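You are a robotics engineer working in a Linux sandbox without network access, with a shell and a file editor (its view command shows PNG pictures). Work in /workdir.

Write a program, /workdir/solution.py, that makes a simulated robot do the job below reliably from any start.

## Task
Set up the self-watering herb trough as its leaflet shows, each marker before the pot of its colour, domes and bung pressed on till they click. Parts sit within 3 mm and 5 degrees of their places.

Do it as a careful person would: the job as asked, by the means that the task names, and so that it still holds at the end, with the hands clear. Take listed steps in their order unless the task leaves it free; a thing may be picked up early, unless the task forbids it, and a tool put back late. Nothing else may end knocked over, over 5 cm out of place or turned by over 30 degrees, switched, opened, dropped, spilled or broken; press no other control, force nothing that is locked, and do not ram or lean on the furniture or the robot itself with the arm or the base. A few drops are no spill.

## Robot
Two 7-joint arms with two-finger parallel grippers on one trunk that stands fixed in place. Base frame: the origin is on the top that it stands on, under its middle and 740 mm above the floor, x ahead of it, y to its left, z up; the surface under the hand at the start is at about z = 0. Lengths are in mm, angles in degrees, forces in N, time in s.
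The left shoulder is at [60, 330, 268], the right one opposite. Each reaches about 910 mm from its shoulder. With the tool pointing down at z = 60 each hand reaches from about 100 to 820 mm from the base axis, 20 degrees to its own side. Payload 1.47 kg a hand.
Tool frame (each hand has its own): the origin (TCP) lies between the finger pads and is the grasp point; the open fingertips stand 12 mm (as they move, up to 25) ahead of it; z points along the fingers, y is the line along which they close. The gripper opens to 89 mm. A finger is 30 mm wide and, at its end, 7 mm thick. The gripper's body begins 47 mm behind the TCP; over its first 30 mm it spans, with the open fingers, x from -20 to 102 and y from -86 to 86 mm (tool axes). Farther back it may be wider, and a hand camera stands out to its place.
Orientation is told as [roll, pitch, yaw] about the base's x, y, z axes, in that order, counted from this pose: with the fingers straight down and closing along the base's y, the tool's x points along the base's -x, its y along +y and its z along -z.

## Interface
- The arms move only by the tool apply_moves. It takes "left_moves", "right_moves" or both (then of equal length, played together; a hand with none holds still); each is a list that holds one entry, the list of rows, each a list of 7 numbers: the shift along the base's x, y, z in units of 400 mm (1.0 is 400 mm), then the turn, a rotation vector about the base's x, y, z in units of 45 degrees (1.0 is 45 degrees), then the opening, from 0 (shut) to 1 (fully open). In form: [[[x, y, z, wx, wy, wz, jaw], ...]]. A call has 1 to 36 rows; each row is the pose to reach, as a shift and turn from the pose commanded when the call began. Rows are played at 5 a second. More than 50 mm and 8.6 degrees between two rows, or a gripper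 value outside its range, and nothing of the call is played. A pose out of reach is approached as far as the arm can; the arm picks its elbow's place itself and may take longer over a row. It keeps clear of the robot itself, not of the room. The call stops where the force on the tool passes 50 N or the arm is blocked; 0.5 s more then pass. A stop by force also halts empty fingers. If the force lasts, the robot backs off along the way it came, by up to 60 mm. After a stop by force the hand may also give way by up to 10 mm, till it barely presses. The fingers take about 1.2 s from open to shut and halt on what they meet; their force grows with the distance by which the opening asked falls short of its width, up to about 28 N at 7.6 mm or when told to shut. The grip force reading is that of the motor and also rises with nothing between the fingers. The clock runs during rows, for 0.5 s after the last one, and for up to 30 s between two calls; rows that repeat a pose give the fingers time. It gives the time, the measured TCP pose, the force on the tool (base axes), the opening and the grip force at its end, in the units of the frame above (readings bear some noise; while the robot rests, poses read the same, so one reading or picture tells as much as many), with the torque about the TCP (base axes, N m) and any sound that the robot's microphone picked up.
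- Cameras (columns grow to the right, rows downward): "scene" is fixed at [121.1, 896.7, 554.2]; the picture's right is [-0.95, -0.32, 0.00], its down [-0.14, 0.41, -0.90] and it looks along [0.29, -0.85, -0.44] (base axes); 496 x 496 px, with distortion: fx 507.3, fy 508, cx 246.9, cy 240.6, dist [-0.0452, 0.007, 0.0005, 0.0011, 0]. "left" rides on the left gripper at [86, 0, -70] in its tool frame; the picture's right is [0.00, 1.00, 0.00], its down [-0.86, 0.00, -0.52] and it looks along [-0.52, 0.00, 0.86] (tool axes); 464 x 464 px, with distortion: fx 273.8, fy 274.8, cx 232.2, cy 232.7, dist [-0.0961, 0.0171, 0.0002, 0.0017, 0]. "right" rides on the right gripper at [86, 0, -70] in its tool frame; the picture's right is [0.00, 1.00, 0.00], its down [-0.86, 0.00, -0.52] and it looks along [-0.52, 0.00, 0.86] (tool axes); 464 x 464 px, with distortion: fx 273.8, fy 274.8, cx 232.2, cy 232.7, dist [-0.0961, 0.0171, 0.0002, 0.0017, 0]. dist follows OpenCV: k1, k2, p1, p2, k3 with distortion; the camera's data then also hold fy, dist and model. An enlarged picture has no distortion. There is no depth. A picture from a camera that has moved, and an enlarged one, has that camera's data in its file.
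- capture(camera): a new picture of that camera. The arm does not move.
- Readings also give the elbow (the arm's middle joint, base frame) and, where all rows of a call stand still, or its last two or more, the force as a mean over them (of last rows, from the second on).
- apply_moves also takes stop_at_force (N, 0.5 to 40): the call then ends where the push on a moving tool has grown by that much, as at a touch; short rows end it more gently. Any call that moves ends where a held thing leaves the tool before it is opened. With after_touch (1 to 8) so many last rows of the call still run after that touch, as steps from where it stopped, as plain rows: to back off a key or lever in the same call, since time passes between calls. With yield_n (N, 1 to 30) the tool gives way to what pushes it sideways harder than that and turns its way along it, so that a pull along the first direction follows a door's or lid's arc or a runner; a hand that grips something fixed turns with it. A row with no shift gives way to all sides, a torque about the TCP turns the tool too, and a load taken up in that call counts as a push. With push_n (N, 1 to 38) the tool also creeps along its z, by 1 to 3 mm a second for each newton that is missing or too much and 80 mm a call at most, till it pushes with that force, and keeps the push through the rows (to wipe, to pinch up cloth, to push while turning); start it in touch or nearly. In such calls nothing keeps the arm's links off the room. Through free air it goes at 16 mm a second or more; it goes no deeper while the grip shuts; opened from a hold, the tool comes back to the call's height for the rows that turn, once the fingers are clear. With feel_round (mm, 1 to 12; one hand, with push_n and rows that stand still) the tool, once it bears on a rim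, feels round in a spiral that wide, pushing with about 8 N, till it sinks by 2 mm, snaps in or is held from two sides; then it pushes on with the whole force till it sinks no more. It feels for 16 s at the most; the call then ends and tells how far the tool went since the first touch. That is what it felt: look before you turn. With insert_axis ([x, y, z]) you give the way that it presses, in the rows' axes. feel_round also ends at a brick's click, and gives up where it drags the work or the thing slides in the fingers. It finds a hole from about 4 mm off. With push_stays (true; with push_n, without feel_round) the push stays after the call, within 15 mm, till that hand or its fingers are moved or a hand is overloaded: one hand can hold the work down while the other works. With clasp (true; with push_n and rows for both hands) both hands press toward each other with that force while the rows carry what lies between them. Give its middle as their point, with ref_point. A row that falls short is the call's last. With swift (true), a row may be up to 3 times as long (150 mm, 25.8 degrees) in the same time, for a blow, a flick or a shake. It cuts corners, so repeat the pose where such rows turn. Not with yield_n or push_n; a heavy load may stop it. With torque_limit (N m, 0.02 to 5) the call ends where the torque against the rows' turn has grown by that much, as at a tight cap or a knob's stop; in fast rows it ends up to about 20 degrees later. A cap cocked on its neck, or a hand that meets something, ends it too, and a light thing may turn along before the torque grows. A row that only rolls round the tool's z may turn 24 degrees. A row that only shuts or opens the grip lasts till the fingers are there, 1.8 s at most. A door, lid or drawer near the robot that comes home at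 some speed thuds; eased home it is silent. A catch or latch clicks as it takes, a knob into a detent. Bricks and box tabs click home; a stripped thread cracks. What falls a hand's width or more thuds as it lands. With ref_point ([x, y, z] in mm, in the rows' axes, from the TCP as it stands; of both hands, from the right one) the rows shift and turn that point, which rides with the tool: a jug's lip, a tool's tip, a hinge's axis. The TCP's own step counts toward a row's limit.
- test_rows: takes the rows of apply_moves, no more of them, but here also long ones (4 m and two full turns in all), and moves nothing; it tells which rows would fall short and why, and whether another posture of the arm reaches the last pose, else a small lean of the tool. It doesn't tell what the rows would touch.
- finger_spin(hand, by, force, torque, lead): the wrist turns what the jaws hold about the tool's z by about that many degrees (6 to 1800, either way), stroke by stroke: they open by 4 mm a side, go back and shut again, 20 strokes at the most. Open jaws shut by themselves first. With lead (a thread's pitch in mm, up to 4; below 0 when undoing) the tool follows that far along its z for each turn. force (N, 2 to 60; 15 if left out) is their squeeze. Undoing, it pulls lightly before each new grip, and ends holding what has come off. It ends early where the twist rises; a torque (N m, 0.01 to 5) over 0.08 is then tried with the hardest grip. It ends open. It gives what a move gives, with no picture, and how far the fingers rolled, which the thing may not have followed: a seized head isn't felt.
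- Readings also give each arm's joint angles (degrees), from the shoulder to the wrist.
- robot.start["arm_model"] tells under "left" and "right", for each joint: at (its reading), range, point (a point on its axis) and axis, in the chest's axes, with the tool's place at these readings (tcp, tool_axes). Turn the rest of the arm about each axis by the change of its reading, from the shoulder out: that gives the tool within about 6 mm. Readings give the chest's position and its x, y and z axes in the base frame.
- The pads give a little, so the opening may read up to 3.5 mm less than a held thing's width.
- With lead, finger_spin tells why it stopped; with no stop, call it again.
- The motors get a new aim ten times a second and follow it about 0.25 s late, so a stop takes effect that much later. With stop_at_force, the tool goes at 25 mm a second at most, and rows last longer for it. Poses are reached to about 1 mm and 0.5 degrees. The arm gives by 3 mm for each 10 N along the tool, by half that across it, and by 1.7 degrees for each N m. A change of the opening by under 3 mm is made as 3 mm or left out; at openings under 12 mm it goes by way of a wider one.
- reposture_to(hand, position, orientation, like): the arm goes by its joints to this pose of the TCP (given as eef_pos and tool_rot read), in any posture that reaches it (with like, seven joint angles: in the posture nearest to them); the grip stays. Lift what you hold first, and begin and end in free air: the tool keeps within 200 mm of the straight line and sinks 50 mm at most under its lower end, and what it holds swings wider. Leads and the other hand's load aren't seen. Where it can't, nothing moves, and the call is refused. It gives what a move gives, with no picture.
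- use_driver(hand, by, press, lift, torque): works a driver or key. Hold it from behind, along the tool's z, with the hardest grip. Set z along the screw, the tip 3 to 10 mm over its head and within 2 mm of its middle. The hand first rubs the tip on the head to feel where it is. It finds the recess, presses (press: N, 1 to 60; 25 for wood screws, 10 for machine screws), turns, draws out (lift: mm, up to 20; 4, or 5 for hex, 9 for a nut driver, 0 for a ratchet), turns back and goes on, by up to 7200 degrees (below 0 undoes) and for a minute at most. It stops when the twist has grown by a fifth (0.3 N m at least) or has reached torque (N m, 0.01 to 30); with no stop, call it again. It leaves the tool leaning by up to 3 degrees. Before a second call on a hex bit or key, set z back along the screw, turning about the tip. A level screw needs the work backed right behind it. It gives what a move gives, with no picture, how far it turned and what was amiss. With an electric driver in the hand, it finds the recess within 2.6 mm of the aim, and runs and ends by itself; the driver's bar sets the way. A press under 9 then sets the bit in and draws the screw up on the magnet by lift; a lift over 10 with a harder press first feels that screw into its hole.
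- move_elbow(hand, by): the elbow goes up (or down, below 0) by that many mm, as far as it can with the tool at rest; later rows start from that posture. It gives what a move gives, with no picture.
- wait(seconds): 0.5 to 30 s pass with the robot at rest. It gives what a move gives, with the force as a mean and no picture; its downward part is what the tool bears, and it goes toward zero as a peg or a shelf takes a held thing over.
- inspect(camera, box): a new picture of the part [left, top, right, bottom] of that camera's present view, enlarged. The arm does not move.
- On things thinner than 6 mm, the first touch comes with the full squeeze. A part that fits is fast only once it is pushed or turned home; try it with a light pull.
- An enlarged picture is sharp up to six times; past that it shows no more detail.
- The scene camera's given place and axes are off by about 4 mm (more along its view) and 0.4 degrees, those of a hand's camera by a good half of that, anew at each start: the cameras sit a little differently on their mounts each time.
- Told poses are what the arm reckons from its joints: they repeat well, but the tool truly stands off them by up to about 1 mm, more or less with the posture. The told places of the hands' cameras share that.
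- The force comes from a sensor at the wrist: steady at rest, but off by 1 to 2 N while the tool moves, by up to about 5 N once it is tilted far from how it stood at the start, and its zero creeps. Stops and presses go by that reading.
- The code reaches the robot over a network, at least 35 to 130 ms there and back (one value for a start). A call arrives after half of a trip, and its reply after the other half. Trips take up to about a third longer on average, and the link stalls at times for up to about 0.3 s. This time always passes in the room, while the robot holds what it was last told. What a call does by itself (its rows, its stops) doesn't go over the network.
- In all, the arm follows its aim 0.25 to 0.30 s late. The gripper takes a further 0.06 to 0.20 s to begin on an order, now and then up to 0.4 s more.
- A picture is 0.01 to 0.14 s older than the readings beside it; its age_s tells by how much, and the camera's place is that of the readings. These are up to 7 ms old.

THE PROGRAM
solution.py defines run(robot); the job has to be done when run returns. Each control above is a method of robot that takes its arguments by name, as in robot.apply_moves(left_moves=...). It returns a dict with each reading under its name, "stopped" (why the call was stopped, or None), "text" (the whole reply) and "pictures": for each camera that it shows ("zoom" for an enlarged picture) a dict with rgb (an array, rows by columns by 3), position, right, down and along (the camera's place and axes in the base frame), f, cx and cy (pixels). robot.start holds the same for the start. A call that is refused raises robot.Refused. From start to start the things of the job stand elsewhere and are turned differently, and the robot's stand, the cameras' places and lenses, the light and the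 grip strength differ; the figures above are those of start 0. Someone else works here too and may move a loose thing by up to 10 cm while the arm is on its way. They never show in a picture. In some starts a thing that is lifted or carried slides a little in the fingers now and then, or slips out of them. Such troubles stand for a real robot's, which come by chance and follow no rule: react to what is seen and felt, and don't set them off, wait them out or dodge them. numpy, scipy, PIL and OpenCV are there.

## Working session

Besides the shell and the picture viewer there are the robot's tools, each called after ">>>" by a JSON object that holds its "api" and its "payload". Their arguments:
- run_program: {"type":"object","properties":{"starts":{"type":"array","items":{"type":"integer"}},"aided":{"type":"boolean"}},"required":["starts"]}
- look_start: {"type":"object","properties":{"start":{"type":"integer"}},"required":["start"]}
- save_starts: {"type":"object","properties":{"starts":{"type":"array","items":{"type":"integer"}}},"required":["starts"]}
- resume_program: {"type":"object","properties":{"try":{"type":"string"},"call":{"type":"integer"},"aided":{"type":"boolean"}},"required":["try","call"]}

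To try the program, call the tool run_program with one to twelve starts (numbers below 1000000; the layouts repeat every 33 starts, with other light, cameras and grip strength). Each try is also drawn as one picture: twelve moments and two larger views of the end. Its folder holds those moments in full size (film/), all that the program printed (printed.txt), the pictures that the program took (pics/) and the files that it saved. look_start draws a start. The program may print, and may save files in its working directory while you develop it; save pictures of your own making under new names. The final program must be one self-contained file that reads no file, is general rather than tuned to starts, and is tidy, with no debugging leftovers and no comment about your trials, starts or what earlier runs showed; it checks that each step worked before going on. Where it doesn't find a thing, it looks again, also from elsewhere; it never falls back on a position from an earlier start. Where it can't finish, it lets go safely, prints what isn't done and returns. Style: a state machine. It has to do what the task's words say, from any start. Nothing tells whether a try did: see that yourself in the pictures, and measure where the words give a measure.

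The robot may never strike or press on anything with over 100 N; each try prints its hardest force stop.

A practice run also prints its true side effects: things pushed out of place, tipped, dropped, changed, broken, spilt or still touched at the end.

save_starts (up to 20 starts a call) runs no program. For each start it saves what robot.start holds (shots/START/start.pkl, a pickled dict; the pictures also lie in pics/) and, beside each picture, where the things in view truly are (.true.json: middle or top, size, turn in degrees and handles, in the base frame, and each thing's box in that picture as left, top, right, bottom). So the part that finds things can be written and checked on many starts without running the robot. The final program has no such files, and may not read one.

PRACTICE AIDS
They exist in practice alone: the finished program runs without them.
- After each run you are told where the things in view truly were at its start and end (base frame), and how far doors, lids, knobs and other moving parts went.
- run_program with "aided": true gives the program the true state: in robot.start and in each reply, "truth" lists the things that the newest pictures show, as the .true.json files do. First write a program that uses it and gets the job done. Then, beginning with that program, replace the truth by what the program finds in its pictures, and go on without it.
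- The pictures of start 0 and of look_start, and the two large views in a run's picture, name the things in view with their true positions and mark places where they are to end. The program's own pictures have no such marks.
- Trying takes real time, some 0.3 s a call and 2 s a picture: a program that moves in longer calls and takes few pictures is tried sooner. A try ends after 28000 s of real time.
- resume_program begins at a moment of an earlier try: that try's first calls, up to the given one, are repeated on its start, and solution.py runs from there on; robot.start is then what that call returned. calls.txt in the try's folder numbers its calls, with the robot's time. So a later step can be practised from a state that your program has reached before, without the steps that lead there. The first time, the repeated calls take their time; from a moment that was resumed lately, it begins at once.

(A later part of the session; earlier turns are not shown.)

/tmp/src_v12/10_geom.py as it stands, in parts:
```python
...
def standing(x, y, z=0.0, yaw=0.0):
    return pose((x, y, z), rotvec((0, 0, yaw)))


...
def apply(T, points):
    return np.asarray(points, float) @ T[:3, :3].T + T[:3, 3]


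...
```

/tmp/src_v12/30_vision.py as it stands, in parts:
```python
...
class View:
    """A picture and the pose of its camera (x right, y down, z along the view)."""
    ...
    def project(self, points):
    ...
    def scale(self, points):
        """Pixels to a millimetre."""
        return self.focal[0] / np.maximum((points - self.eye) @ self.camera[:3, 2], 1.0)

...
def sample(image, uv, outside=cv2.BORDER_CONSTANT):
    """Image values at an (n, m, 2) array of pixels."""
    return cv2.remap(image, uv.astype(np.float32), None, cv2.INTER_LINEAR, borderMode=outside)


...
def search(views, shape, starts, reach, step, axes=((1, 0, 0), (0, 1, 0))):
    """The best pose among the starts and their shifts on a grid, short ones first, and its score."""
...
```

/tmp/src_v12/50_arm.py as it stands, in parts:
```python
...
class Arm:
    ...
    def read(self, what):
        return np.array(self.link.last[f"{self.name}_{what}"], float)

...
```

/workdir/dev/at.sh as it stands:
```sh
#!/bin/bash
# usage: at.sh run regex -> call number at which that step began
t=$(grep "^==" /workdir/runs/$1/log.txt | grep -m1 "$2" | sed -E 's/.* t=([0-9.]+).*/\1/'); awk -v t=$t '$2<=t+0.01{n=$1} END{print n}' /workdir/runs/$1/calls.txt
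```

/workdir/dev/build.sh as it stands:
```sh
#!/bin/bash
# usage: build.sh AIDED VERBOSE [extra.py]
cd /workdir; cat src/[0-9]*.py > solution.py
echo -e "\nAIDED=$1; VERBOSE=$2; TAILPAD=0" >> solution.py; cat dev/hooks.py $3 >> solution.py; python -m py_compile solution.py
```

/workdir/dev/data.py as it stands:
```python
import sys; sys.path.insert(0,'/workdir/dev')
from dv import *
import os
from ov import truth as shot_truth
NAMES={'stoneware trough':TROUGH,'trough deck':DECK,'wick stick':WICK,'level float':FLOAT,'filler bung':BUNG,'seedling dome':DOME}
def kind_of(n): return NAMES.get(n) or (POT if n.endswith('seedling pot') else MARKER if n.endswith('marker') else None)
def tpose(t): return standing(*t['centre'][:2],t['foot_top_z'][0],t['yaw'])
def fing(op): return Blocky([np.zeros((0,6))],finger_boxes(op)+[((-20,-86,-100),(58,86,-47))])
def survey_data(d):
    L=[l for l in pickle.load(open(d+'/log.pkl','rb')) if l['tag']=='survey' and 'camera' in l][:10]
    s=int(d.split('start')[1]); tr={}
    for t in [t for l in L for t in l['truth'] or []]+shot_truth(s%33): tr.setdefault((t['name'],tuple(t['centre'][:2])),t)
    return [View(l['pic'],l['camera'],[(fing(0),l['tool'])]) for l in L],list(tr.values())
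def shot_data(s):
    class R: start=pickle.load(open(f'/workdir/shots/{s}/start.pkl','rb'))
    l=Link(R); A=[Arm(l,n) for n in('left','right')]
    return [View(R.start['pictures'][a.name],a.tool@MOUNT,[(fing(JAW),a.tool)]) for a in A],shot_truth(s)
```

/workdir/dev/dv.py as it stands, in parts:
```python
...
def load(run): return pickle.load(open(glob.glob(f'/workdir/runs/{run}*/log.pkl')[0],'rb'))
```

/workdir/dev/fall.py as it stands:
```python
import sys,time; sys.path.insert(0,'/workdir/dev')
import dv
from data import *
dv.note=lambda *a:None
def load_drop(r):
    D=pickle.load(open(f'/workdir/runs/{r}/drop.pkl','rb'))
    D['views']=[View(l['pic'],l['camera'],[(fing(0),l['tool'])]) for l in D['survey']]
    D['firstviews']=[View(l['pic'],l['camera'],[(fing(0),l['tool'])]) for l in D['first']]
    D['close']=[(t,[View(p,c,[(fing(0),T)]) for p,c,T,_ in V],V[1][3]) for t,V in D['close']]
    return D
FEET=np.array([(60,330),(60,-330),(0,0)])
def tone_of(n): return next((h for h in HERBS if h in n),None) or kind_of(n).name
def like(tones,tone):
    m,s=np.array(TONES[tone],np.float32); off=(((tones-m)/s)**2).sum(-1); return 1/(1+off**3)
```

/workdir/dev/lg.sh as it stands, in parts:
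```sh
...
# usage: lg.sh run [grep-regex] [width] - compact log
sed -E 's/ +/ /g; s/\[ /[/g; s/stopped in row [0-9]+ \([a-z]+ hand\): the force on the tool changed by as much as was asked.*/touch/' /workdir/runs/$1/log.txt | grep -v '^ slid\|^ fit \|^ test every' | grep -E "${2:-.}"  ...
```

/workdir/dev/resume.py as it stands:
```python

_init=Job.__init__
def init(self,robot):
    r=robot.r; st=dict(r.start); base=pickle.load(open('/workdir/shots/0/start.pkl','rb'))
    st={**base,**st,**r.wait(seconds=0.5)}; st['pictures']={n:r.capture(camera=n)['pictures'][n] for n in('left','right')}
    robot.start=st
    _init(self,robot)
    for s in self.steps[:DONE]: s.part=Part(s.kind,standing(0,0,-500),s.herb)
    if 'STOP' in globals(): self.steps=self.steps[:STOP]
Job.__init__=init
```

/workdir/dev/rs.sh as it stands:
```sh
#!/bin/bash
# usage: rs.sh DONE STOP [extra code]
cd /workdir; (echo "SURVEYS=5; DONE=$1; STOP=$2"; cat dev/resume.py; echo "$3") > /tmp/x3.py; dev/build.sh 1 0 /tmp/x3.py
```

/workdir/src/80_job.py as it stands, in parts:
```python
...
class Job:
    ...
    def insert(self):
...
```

View /tmp/a.png

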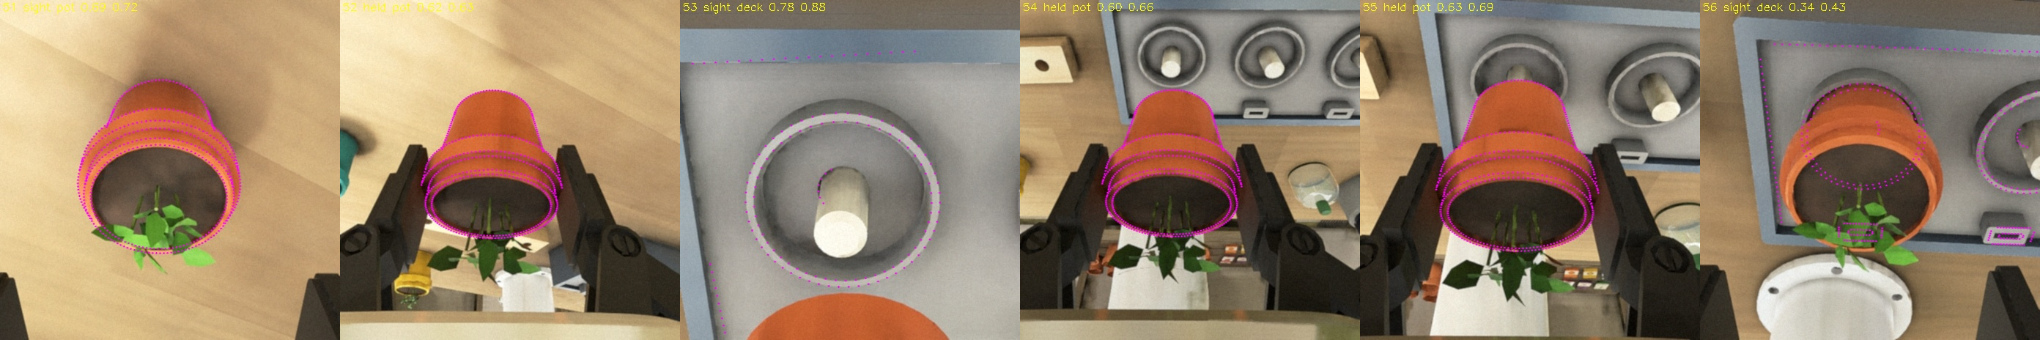

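>>> {"api": "run_program", "payload": {"starts": [161,162,163,164,165,166], "aided": true}}

```text
start 161: the program ran to its end; ended at 694 s after 430 calls; force stops 0; side effects: none; picture: runs/046_start161/film.png
truly, at the start (base frame, mm): stoneware trough middle [272.0, -106.0, 27.0], turned -76.0 degrees; trough deck middle [455.0, -168.0, 10.0], turned -98.0 degrees; wick stick middle [341.0, 263.0, 39.0], turned -85.0 degrees; basil seedling pot middle [346.0, 377.0, 38.0], turned 165.0 degrees; basil marker middle [288.0, -555.0, 29.0], turned -86.0 degrees; wick stick middle [345.0, 213.0, 39.0], turned -85.0 degrees; mint seedling pot middle [183.0, 256.0, 38.0], turned 15.0 degrees; mint marker middle [278.0, -396.0, 29.0], turned -86.0 degrees; wick stick middle [349.0, 163.0, 39.0], turned -85.0 degrees; thyme seedling pot middle [478.0, 89.0, 38.0], turned -116.0 degrees; thyme marker middle [283.0, -476.0, 29.0], turned -86.0 degrees; level float middle [353.0, 113.0, 48.0], turned -85.0 degrees; seedling dome middle [424.0, -426.0, 32.0], turned 12.0 degrees; seedling dome middle [459.0, -583.0, 32.0], turned 108.0 degrees; filler bung middle [528.0, -487.0, 11.0], turned -76.0 degrees; wick block middle [347.0, 188.0, 11.0], turned -85.0 degrees
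truly, at the end (base frame, mm): stoneware trough middle [273.0, -105.0, 27.0], turned -76.0 degrees; trough deck middle [273.0, -106.0, 50.0], turned -76.0 degrees; wick stick middle [262.0, -3.0, 42.0], turned -147.0 degrees; basil seedling pot middle [262.0, -3.0, 86.0], turned 83.0 degrees; basil marker middle [210.0, -17.0, 72.0], turned 104.0 degrees; wick stick middle [281.0, -79.0, 42.0], turned -146.0 degrees; mint seedling pot middle [282.0, -78.0, 86.0], turned -16.0 degrees; mint marker middle [229.0, -92.0, 72.0], turned 104.0 degrees; wick stick middle [300.0, -154.0, 42.0], turned -117.0 degrees; thyme seedling pot middle [299.0, -154.0, 86.0], turned -89.0 degrees; thyme marker middle [248.0, -168.0, 72.0], turned 104.0 degrees; level float middle [328.0, -214.0, 51.0], turned -116.0 degrees; seedling dome middle [262.0, -3.0, 128.0], turned 87.0 degrees; seedling dome middle [299.0, -154.0, 128.0], turned 44.0 degrees; seedling dome middle [282.0, -78.0, 128.0], turned -176.0 degrees; filler bung middle [281.0, -224.0, 51.0], turned -47.0 degrees
The herb trough is set up.
|de there-deck0.04 take>back_off back_off>survey |de |wi |wi |wi |fl |bu |bpo |mpo |tpo |bma |mma lean6/6 verify>choose |mma |tma |do |do |do leans [0, 0, 0] real 653

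start 162: the program ran to its end; ended at 615 s after 379 calls; force stops 0; side effects: none; picture: runs/046_start162/film.png
truly, at the start (base frame, mm): stoneware trough middle [248.0, 66.0, 27.0], turned 113.0 degrees; trough deck middle [456.0, 89.0, 10.0], turned -90.0 degrees; wick stick middle [292.0, 491.0, 39.0], turned -101.0 degrees; basil seedling pot middle [529.0, 468.0, 38.0], turned 155.0 degrees; basil marker middle [259.0, -321.0, 29.0], turned -94.0 degrees; wick stick middle [282.0, 442.0, 39.0], turned -101.0 degrees; mint seedling pot middle [397.0, 436.0, 38.0], turned -170.0 degrees; mint marker middle [270.0, -162.0, 29.0], turned -94.0 degrees; wick stick middle [272.0, 393.0, 39.0], turned -101.0 degrees; thyme seedling pot middle [470.0, 345.0, 38.0], turned 72.0 degrees; thyme marker middle [264.0, -242.0, 29.0], turned -94.0 degrees; level float middle [262.0, 344.0, 48.0], turned -101.0 degrees; seedling dome middle [160.0, -176.0, 32.0], turned 129.0 degrees; seedling dome middle [531.0, -232.0, 32.0], turned 56.0 degrees; seedling dome middle [424.0, -268.0, 32.0], turned -88.0 degrees; filler bung middle [237.0, -431.0, 11.0], turned 107.0 degrees
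truly, at the end (base frame, mm): stoneware trough middle [248.0, 67.0, 27.0], turned 113.0 degrees; trough deck middle [250.0, 66.0, 50.0], turned -67.0 degrees; basil seedling pot middle [223.0, 165.0, 86.0], turned 89.0 degrees; basil marker middle [173.0, 144.0, 72.0], turned 113.0 degrees; mint seedling pot middle [254.0, 94.0, 86.0], turned 123.0 degrees; mint marker middle [204.0, 73.0, 72.0], turned -67.0 degrees; thyme seedling pot middle [285.0, 21.0, 86.0], turned 21.0 degrees; thyme marker middle [235.0, 1.0, 72.0], turned -67.0 degrees; level float middle [321.0, -32.0, 51.0], turned -152.0 degrees; seedling dome middle [285.0, 21.0, 128.0], turned 123.0 degrees; seedling dome middle [254.0, 94.0, 128.0], turned 108.0 degrees; seedling dome middle [223.0, 165.0, 128.0], turned -35.0 degrees; filler bung middle [277.0, -49.0, 51.0], turned 176.0 degrees
The herb trough is set up.
|de |wi |wi |wi |fl |bu |bpo |mpo |tpo |bma |mma |tma |do |do |do leans [0, 0, 0] real 594

start 163: the program ran to its end; ended at 753 s after 444 calls; force stops 0; side effects: none; picture: runs/046_start163/film.png
truly, at the start (base frame, mm): stoneware trough middle [259.0, 19.0, 27.0], turned -73.0 degrees; trough deck middle [430.0, 25.0, 10.0], turned -90.0 degrees; wick stick middle [218.0, 384.0, 39.0], turned -92.0 degrees; basil seedling pot middle [523.0, 375.0, 38.0], turned 33.0 degrees; basil marker middle [236.0, -413.0, 29.0], turned -82.0 degrees; wick stick middle [216.0, 334.0, 39.0], turned -92.0 degrees; mint seedling pot middle [389.0, 359.0, 38.0], turned 167.0 degrees; wick stick middle [215.0, 284.0, 39.0], turned -92.0 degrees; thyme seedling pot middle [325.0, 514.0, 38.0], turned 40.0 degrees; thyme marker middle [225.0, -333.0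, 29.0], turned -82.0 degrees; level float middle [213.0, 234.0, 48.0], turned -92.0 degrees; seedling dome middle [424.0, -262.0, 32.0], turned -59.0 degrees; seedling dome middle [502.0, -368.0, 32.0], turned 69.0 degrees; filler bung middle [301.0, -240.0, 11.0], turned -80.0 degrees; herb trough leaflet middle [602.0, 16.0, 133.0], turned -89.0 degrees; wick block middle [216.0, 309.0, 11.0], turned -92.0 degrees
truly, at the end (base frame, mm): stoneware trough middle [260.0, 19.0, 27.0], turned -73.0 degrees; trough deck middle [260.0, 19.0, 50.0], turned -73.0 degrees; basil seedling pot middle [245.0, 120.0, 86.0], turned -10.0 degrees; basil marker middle [192.0, 105.0, 72.0], turned 107.0 degrees; mint seedling pot middle [268.0, 45.0, 86.0], turned 110.0 degrees; mint marker middle [215.0, 30.0, 72.0], turned -73.0 degrees; wick stick middle [289.0, -28.0, 42.0], turned -151.0 degrees; thyme seedling pot middle [290.0, -29.0, 86.0], turned -65.0 degrees; thyme marker middle [238.0, -45.0, 72.0], turned 107.0 degrees; level float middle [321.0, -86.0, 51.0], turned -120.0 degrees; seedling dome middle [245.0, 120.0, 128.0], turned -17.0 degrees; seedling dome middle [268.0, 45.0, 128.0], turned 137.0 degrees; seedling dome middle [290.0, -29.0, 128.0], turned 76.0 degrees; filler bung middle [274.0, -99.0, 51.0], turned -78.0 degrees
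The herb trough is set up.
|de |wi |wi |wi |fl |bu feel |bpo |mpo |tpo there-pot-0.04 take>back_off back_off>survey |tpo |bma |mma |tma lean6/6 verify>choose |tma |do slide4/0 |do |do leans [0, 0, 0] real 672

start 164: the program ran to its end; ended at 844 s after 494 calls; force stops 0; side effects: none; picture: runs/046_start164/film.png
truly, at the start (base frame, mm): stoneware trough middle [339.0, -170.0, 27.0], turned -92.0 degrees; trough deck middle [480.0, -175.0, 10.0], turned -90.0 degrees; wick stick middle [149.0, 86.0, 39.0], turned -104.0 degrees; basil seedling pot middle [353.0, 138.0, 38.0], turned 38.0 degrees; basil marker middle [285.0, -623.0, 29.0], turned -92.0 degrees; wick stick middle [137.0, 37.0, 39.0], turned -104.0 degrees; mint seedling pot middle [331.0, 304.0, 38.0], turned -136.0 degrees; mint marker middle [292.0, -463.0, 29.0], turned -92.0 degrees; wick stick middle [125.0, -11.0, 39.0], turned -104.0 degrees; thyme seedling pot middle [514.0, 115.0, 38.0], turned -99.0 degrees; thyme marker middle [288.0, -543.0, 29.0], turned -92.0 degrees; level float middle [113.0, -60.0, 48.0], turned -104.0 degrees; seedling dome middle [199.0, -202.0, 32.0], turned 121.0 degrees; seedling dome middle [566.0, -563.0, 32.0], turned 13.0 degrees; seedling dome middle [170.0, -421.0, 32.0], turned -69.0 degrees; filler bung middle [366.0, -363.0, 11.0], turned 86.0 degrees
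truly, at the end (base frame, mm): stoneware trough middle [339.0, -170.0, 27.0], turned -92.0 degrees; trough deck middle [339.0, -170.0, 50.0], turned -92.0 degrees; basil seedling pot middle [357.0, -69.0, 86.0], turned 22.0 degrees; basil marker middle [302.0, -67.0, 72.0], turned 89.0 degrees; mint seedling pot middle [354.0, -145.0, 86.0], turned 159.0 degrees; mint marker middle [300.0, -144.0, 72.0], turned 89.0 degrees; thyme seedling pot middle [352.0, -224.0, 86.0], turned -70.0 degrees; thyme marker middle [298.0, -223.0, 72.0], turned 88.0 degrees; level float middle [363.0, -289.0, 51.0], turned -166.0 degrees; seedling dome middle [354.0, -145.0, 128.0], turned 89.0 degrees; seedling dome middle [357.0, -69.0, 128.0], turned 88.0 degrees; seedling dome middle [352.0, -224.0, 128.0], turned -11.0 degrees; filler bung middle [315.0, -285.0, 51.0], turned 174.0 degrees; label block middle [289.0, -543.0, 9.0], turned -92.0 degrees
The herb trough is set up.
|de |wi |wi |wi |fl |bu |bpo |mpo |tpo |bma |mma lean5/6 verify>choose |mma |tma |do |do there-dome-0.00 take>back_off back_off>survey |do |do lean5/6 lean5/6 review>choose |mma(c13) feel lean4/3 verify>choose |mma(c13) leans [0, 0, 0] real 809

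start 165: the program ran to its end; ended at 665 s after 387 calls; force stops 0; side effects: none; picture: runs/046_start165/film.png
truly, at the start (base frame, mm): stoneware trough middle [341.0, 26.0, 27.0], turned -91.0 degrees; trough deck middle [480.0, 25.0, 10.0], turned -90.0 degrees; wick stick middle [181.0, 304.0, 39.0], turned -82.0 degrees; basil seedling pot middle [440.0, 335.0, 38.0], turned 117.0 degrees; basil marker middle [202.0, -346.0, 29.0], turned -78.0 degrees; wick stick middle [188.0, 254.0, 39.0], turned -82.0 degrees; mint seedling pot middle [567.0, 421.0, 38.0], turned -94.0 degrees; mint marker middle [170.0, -190.0, 29.0], turned -78.0 degrees; wick stick middle [195.0, 205.0, 39.0], turned -82.0 degrees; thyme seedling pot middle [193.0, 14.0, 38.0], turned 31.0 degrees; thyme marker middle [186.0, -268.0, 29.0], turned -78.0 degrees; level float middle [202.0, 155.0, 48.0], turned -82.0 degrees; seedling dome middle [339.0, -506.0, 32.0], turned -49.0 degrees; seedling dome middle [289.0, -384.0, 32.0], turned 27.0 degrees; seedling dome middle [568.0, -304.0, 32.0], turned -156.0 degrees; filler bung middle [425.0, -175.0, 11.0], turned -22.0 degrees
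truly, at the end (base frame, mm): stoneware trough middle [341.0, 27.0, 27.0], turned -91.0 degrees; trough deck middle [342.0, 26.0, 50.0], turned -91.0 degrees; wick stick middle [355.0, -28.0, 42.0], turned -112.0 degrees; basil seedling pot middle [359.0, 128.0, 86.0], turned 85.0 degrees; basil marker middle [304.0, 129.0, 72.0], turned 89.0 degrees; wick stick middle [357.0, 50.0, 42.0], turned -99.0 degrees; mint seedling pot middle [357.0, 50.0, 86.0], turned -170.0 degrees; mint marker middle [302.0, 51.0, 72.0], turned -91.0 degrees; wick stick middle [358.0, 128.0, 42.0], turned -53.0 degrees; thyme seedling pot middle [356.0, -28.0, 86.0], turned 16.0 degrees; thyme marker middle [301.0, -28.0, 72.0], turned -91.0 degrees; level float middle [367.0, -92.0, 51.0], turned -98.0 degrees; seedling dome middle [357.0, 50.0, 128.0], turned 41.0 degrees; seedling dome middle [359.0, 128.0, 128.0], turned 101.0 degrees; seedling dome middle [356.0, -28.0, 128.0], turned -112.0 degrees; filler bung middle [319.0, -90.0, 51.0], turned -8.0 degrees
The herb trough is set up.
|de |wi |wi |wi |fl |bu |bpo |mpo |tpo |bma lean2/2 |mma |tma |do |do |do leans [2, 0, 0] real 623

start 166: the program ran to its end; ended at 822 s after 466 calls; force stops 0; side effects: none; picture: runs/046_start166/film.png
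truly, at the start (base frame, mm): stoneware trough middle [213.0, 65.0, 27.0], turned -91.0 degrees; trough deck middle [399.0, -7.0, 10.0], turned -87.0 degrees; wick stick middle [222.0, 428.0, 39.0], turned -110.0 degrees; basil seedling pot middle [383.0, 353.0, 38.0], turned -4.0 degrees; basil marker middle [282.0, -326.0, 29.0], turned -79.0 degrees; wick stick middle [205.0, 381.0, 39.0], turned -110.0 degrees; mint seedling pot middle [309.0, 500.0, 38.0], turned 163.0 degrees; mint marker middle [252.0, -169.0, 29.0], turned -79.0 degrees; wick stick middle [188.0, 334.0, 39.0], turned -110.0 degrees; thyme seedling pot middle [387.0, 215.0, 38.0], turned -64.0 degrees; thyme marker middle [267.0, -247.0, 29.0], turned -79.0 degrees; level float middle [172.0, 287.0, 48.0], turned -110.0 degrees; seedling dome middle [493.0, -236.0, 32.0], turned -129.0 degrees; seedling dome middle [424.0, -422.0, 32.0], turned 20.0 degrees; seedling dome middle [37.0, -217.0, 32.0], turned -136.0 degrees; filler bung middle [375.0, -209.0, 11.0], turned 7.0 degrees
truly, at the end (base frame, mm): stoneware trough middle [214.0, 65.0, 27.0], turned -91.0 degrees; trough deck middle [214.0, 65.0, 50.0], turned -91.0 degrees; wick stick middle [230.0, 166.0, 42.0], turned 174.0 degrees; basil seedling pot middle [231.0, 167.0, 86.0], turned -50.0 degrees; basil marker middle [176.0, 168.0, 72.0], turned -91.0 degrees; wick stick middle [229.0, 88.0, 42.0], turned 175.0 degrees; mint seedling pot middle [230.0, 89.0, 86.0], turned 72.0 degrees; mint marker middle [175.0, 89.0, 72.0], turned -91.0 degrees; wick stick middle [227.0, 11.0, 42.0], turned -170.0 degrees; thyme seedling pot middle [228.0, 10.0, 86.0], turned -110.0 degrees; thyme marker middle [174.0, 11.0, 72.0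], turned -91.0 degrees; level float middle [240.0, -54.0, 51.0], turned -155.0 degrees; seedling dome middle [230.0, 89.0, 128.0], turned -72.0 degrees; seedling dome middle [231.0, 167.0, 128.0], turned 108.0 degrees; seedling dome middle [228.0, 10.0, 128.0], turned 178.0 degrees; filler bung middle [192.0, -51.0, 51.0], turned -9.0 degrees
The herb trough is set up.
incomplete |de |wi |wi |wi |fl |bu |bpo |mpo |tpo |bma lean6/6 verify>choose |bma there-marker0.40 |mma lean6/6 verify>choose |mma |tma |do |do |do leans [0, 0, 0] real 753
```

```bash
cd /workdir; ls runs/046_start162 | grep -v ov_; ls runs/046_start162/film
```

```text
calls.txt
film
film.png
log.pkl
log.txt
moves.pkl
pics
printed.txt
solution.py
00_0s.png
01_26s.png
02_58s.png
03_86s.png
04_113s.png
05_143s.png
06_184s.png
07_239s.png
08_298s.png
09_402s.png
10_498s.png
11_615s.png
```

View /workdir/runs/046_start162/film.png

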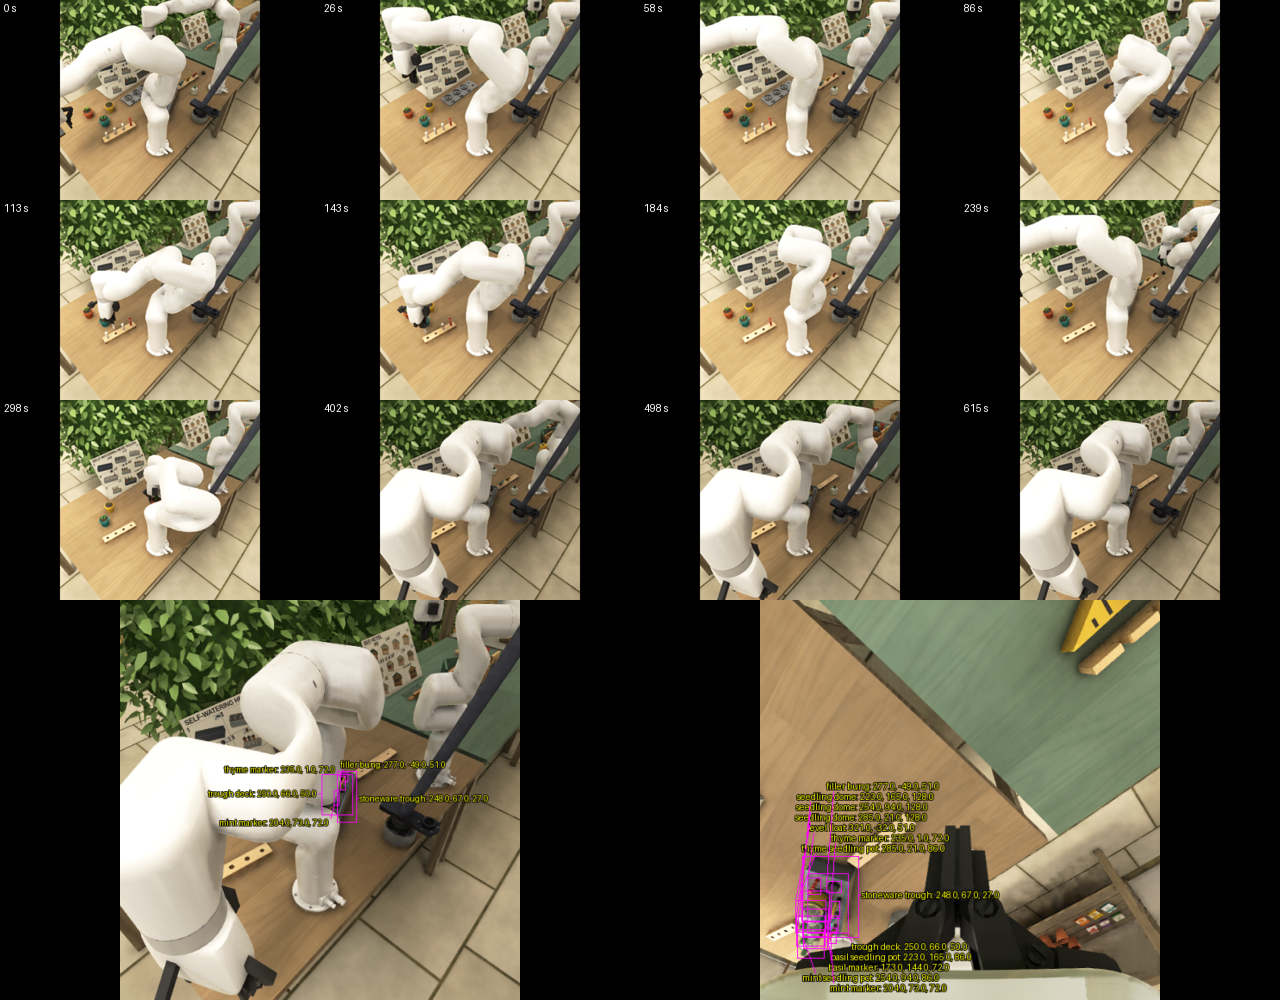

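>>> {"api": "look_start", "payload": {"start": 162}}

```text
clock: 0.0
left_eef_pos: [250.1, 682.6, 310.1]
left_tool_rot: [0.0, 0.0, 0.0]
left_ft_force: [0.0, 0.0, 0.0]
left_moment: [0.0, 0.0, 0.0]
left_opening: 88.9
left_gripper_force: 0.0
left_joint angles: [-64.4, -15.3, 2.3, 119.3, 0.6, 76.0, 117.7]
left_elbow: [51.0, 304.9, 565.2]
right_eef_pos: [461.9, -31.0, 283.3]
right_tool_rot: [0.0, 0.0, 0.0]
right_ft_force: [0.0, 0.0, 0.0]
right_moment: [0.0, 0.0, 0.0]
right_opening: 88.9
right_gripper_force: 0.1
right_joint angles: [27.9, 4.5, 9.1, 102.6, -0.7, 73.0, -142.8]
right_elbow: [121.9, -288.1, 556.1]
chest position: [-0.1, 0.0, 268.1]
chest axes: [[1.0, -0.0002, 0.0], [0.0002, 1.0, 0.0], [0.0, 0.0, 1.0]]
pictures: runs/047_start162/pics/000_scene.png, runs/047_start162/pics/000_right.png, runs/047_start162/pics/000_left.png
```

```bash
cd /workdir; python - <<'E'
import glob,json
ys=[]
for s in range(33):
    for f in glob.glob(f'shots/{s}/pics/*.true.json')+glob.glob(f'shots/{s}/*.true.json'):
        d=json.load(open(f)); d=d if isinstance(d,list) else d.get('things',d)
        t=[x for x in d if x['name']=='stoneware trough']
        if t: ys.append((s,int(t[0]['yaw']))); break
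print(ys)
E
```

```text
[(0, -91), (1, -91), (2, -106), (3, -91), (4, 92), (5, 89), (6, 13), (7, -82), (8, 89), (9, -113), (10, -85), (11, -91), (12, -63), (13, -105), (14, -78), (15, -85), (16, 109), (17, -94), (18, -89), (19, -93), (20, -87), (21, -89), (22, -90), (23, -96), (24, -91), (25, -97), (26, -90), (27, -87), (28, -94), (29, -76), (30, 113), (31, -73), (32, -92)]
```

View /workdir/runs/047_start162/pics/000_right.png

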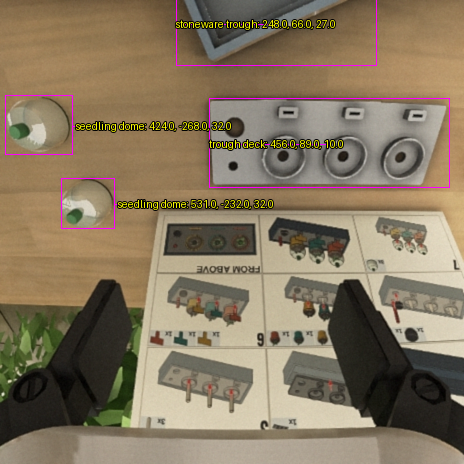

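```bash
cd /workdir; python - <<'E'
import cv2,numpy as np,glob,pickle
# survey views of the trough in a layout where it is reported flipped, and one where it is not
def crop(run,c):
    out=[]
    import sys; sys.path.insert(0,"/workdir/dev")
    from fall import View
    for l in pickle.load(open(f'runs/{run}/log.pkl','rb')):
        if l['tag']=='survey':
            v=View(l['pic'],l['camera']); uv=v.project(np.array([c],float))[0]
            if (uv>90).all() and (uv<374).all():
                x,y=uv.astype(int); im=np.pad(v.rgb[...,::-1],((60,60),(60,60),(0,0)))[y-70:y+190,x-70:x+190]; out.append(cv2.resize(im,(480,480),interpolation=cv2.INTER_CUBIC))
    return np.hstack((out+[out[0]*0]*4)[:4])
cv2.imwrite('/tmp/a.png',np.vstack([crop('046_start162',(248,66,27)),crop('046_start163',(259,19,27))]))
E
```

```text
(no output)
```

View /tmp/a.png

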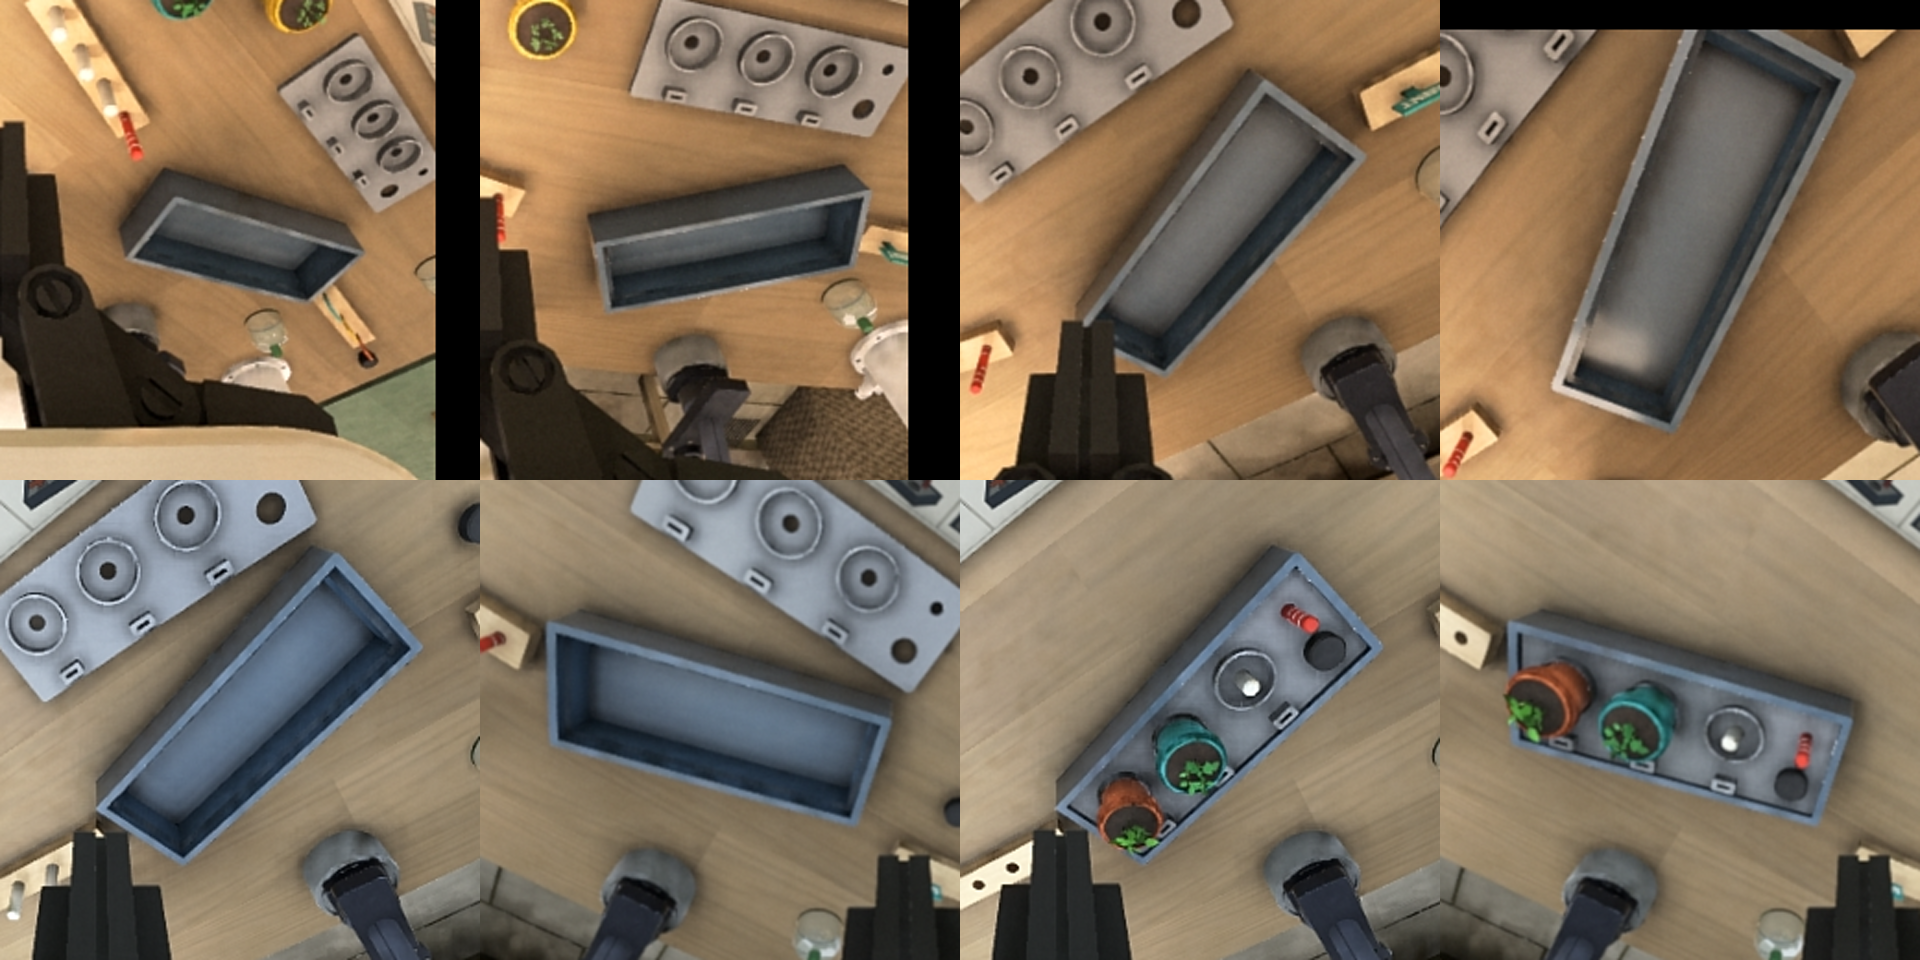

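```bash
cd /workdir; cat > /tmp/t15.py <<'E'
import sys; sys.path.insert(0,"/workdir/dev")
from fall import *
tiles={}
for r in sorted(glob.glob('runs/03[6-9]*')+glob.glob('runs/04*')):
    s=int(r.split('start')[1])%33
    if s in tiles or not os.path.exists(r+'/log.pkl'): continue
    m=re.search(r'leaflet\((-?\d+),(-?\d+),(-?\d+)\)',open(r+'/log.txt').read())
    if not m: continue
    T=standing(int(m[1]),int(m[2]),0,int(m[3]))
    X,Z=np.meshgrid(np.linspace(-70,210,330),np.linspace(100,0,130))
    P=apply(T,np.dstack([X,-96.5+0.51*Z,Z]))
    V=[View(l['pic'],l['camera']) for l in pickle.load(open(r+'/log.pkl','rb')) if l['tag']=='survey']
    def q(v):
        uv=v.project(P); ok=((uv>2)&(uv<461)).all(-1)&(uv[...,1]<380)&~((abs(uv[...,0]-232)<45)&(uv[...,1]>250))
        return ok.mean()**4*v.scale(P).mean()
    v=max(V,key=q); im=sample(v.rgb,v.project(P))[...,::-1].copy(); cv2.putText(im,str(s),(2,20),0,.7,(255,0,255),2); tiles[s]=im
L=[tiles[k] for k in sorted(tiles)]; print(len(L))
while len(L)%6: L.append(L[0]*0)
cv2.imwrite('/tmp/a.png',np.vstack([np.hstack(L[i:i+6]) for i in range(0,len(L),6)]))
E
python /tmp/t15.py
```

```text
33
```

View /tmp/a.png

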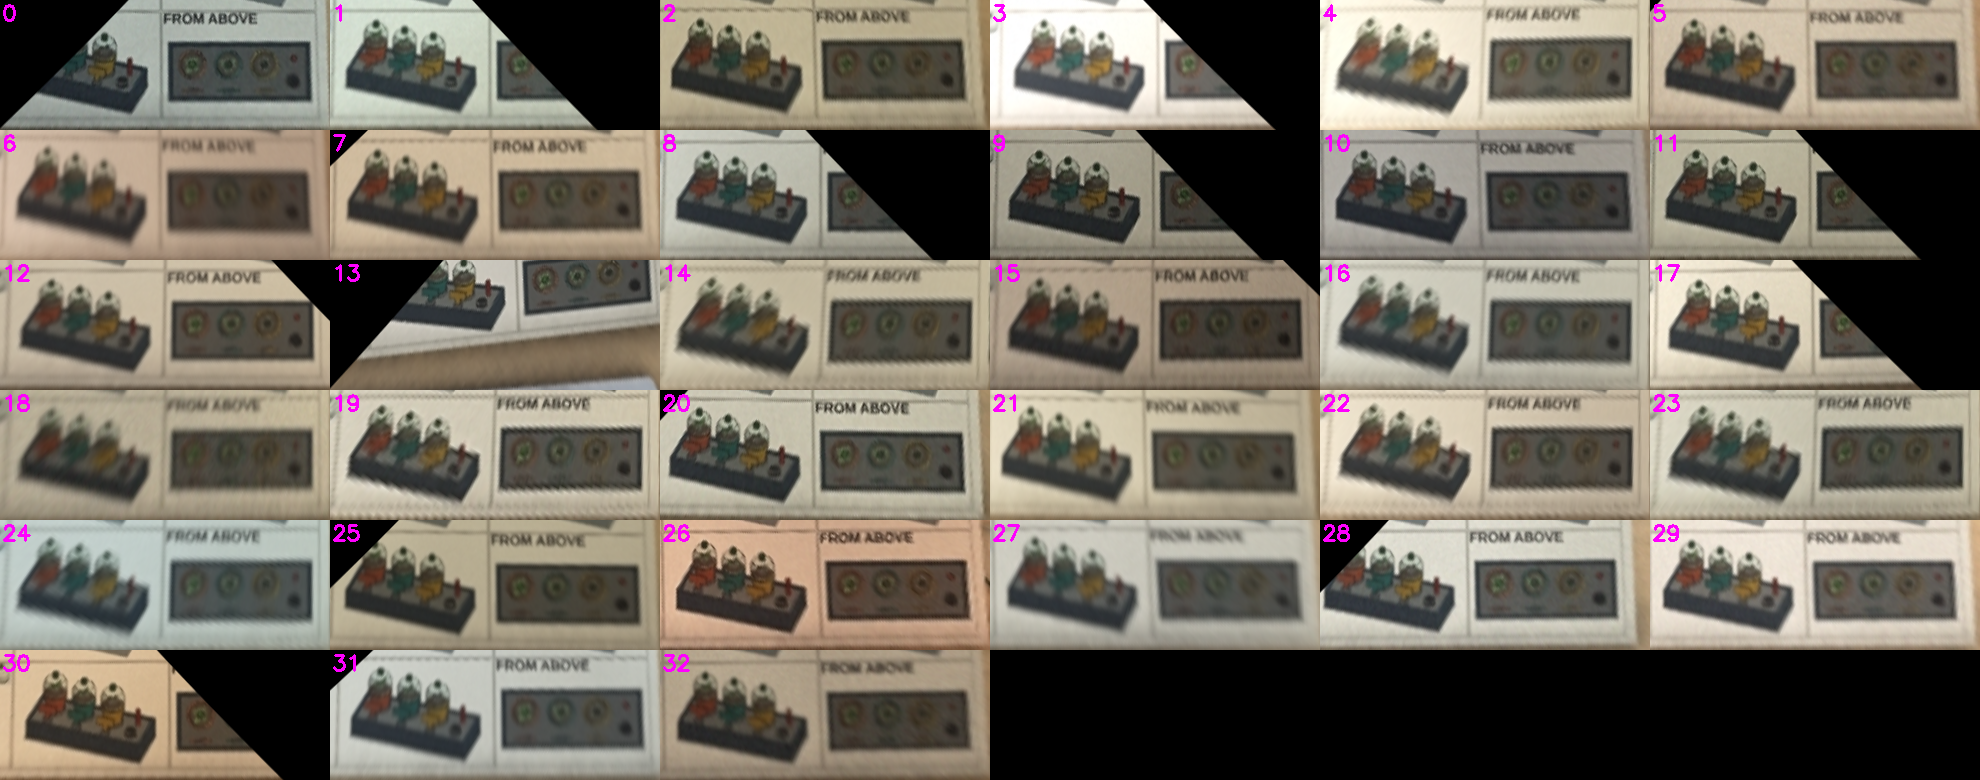

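```bash
cd /workdir; dev/at.sh 046_start162 "basil marker"; dev/rs.sh 9 12 '
_lift=Job.lift; DID=set()
def lift(self):
    if self.part.kind is MARKER and self.part.herb not in DID:
        DID.add(self.part.herb)
        self.held=self.held@pose({"basil":(0,0,9),"mint":(3.5,0,0),"thyme":(-3,0,8)}[self.part.herb])
    return _lift(self)
Job.lift=lift
Job.review=lambda self: self.finish
'
```

```text
230
```

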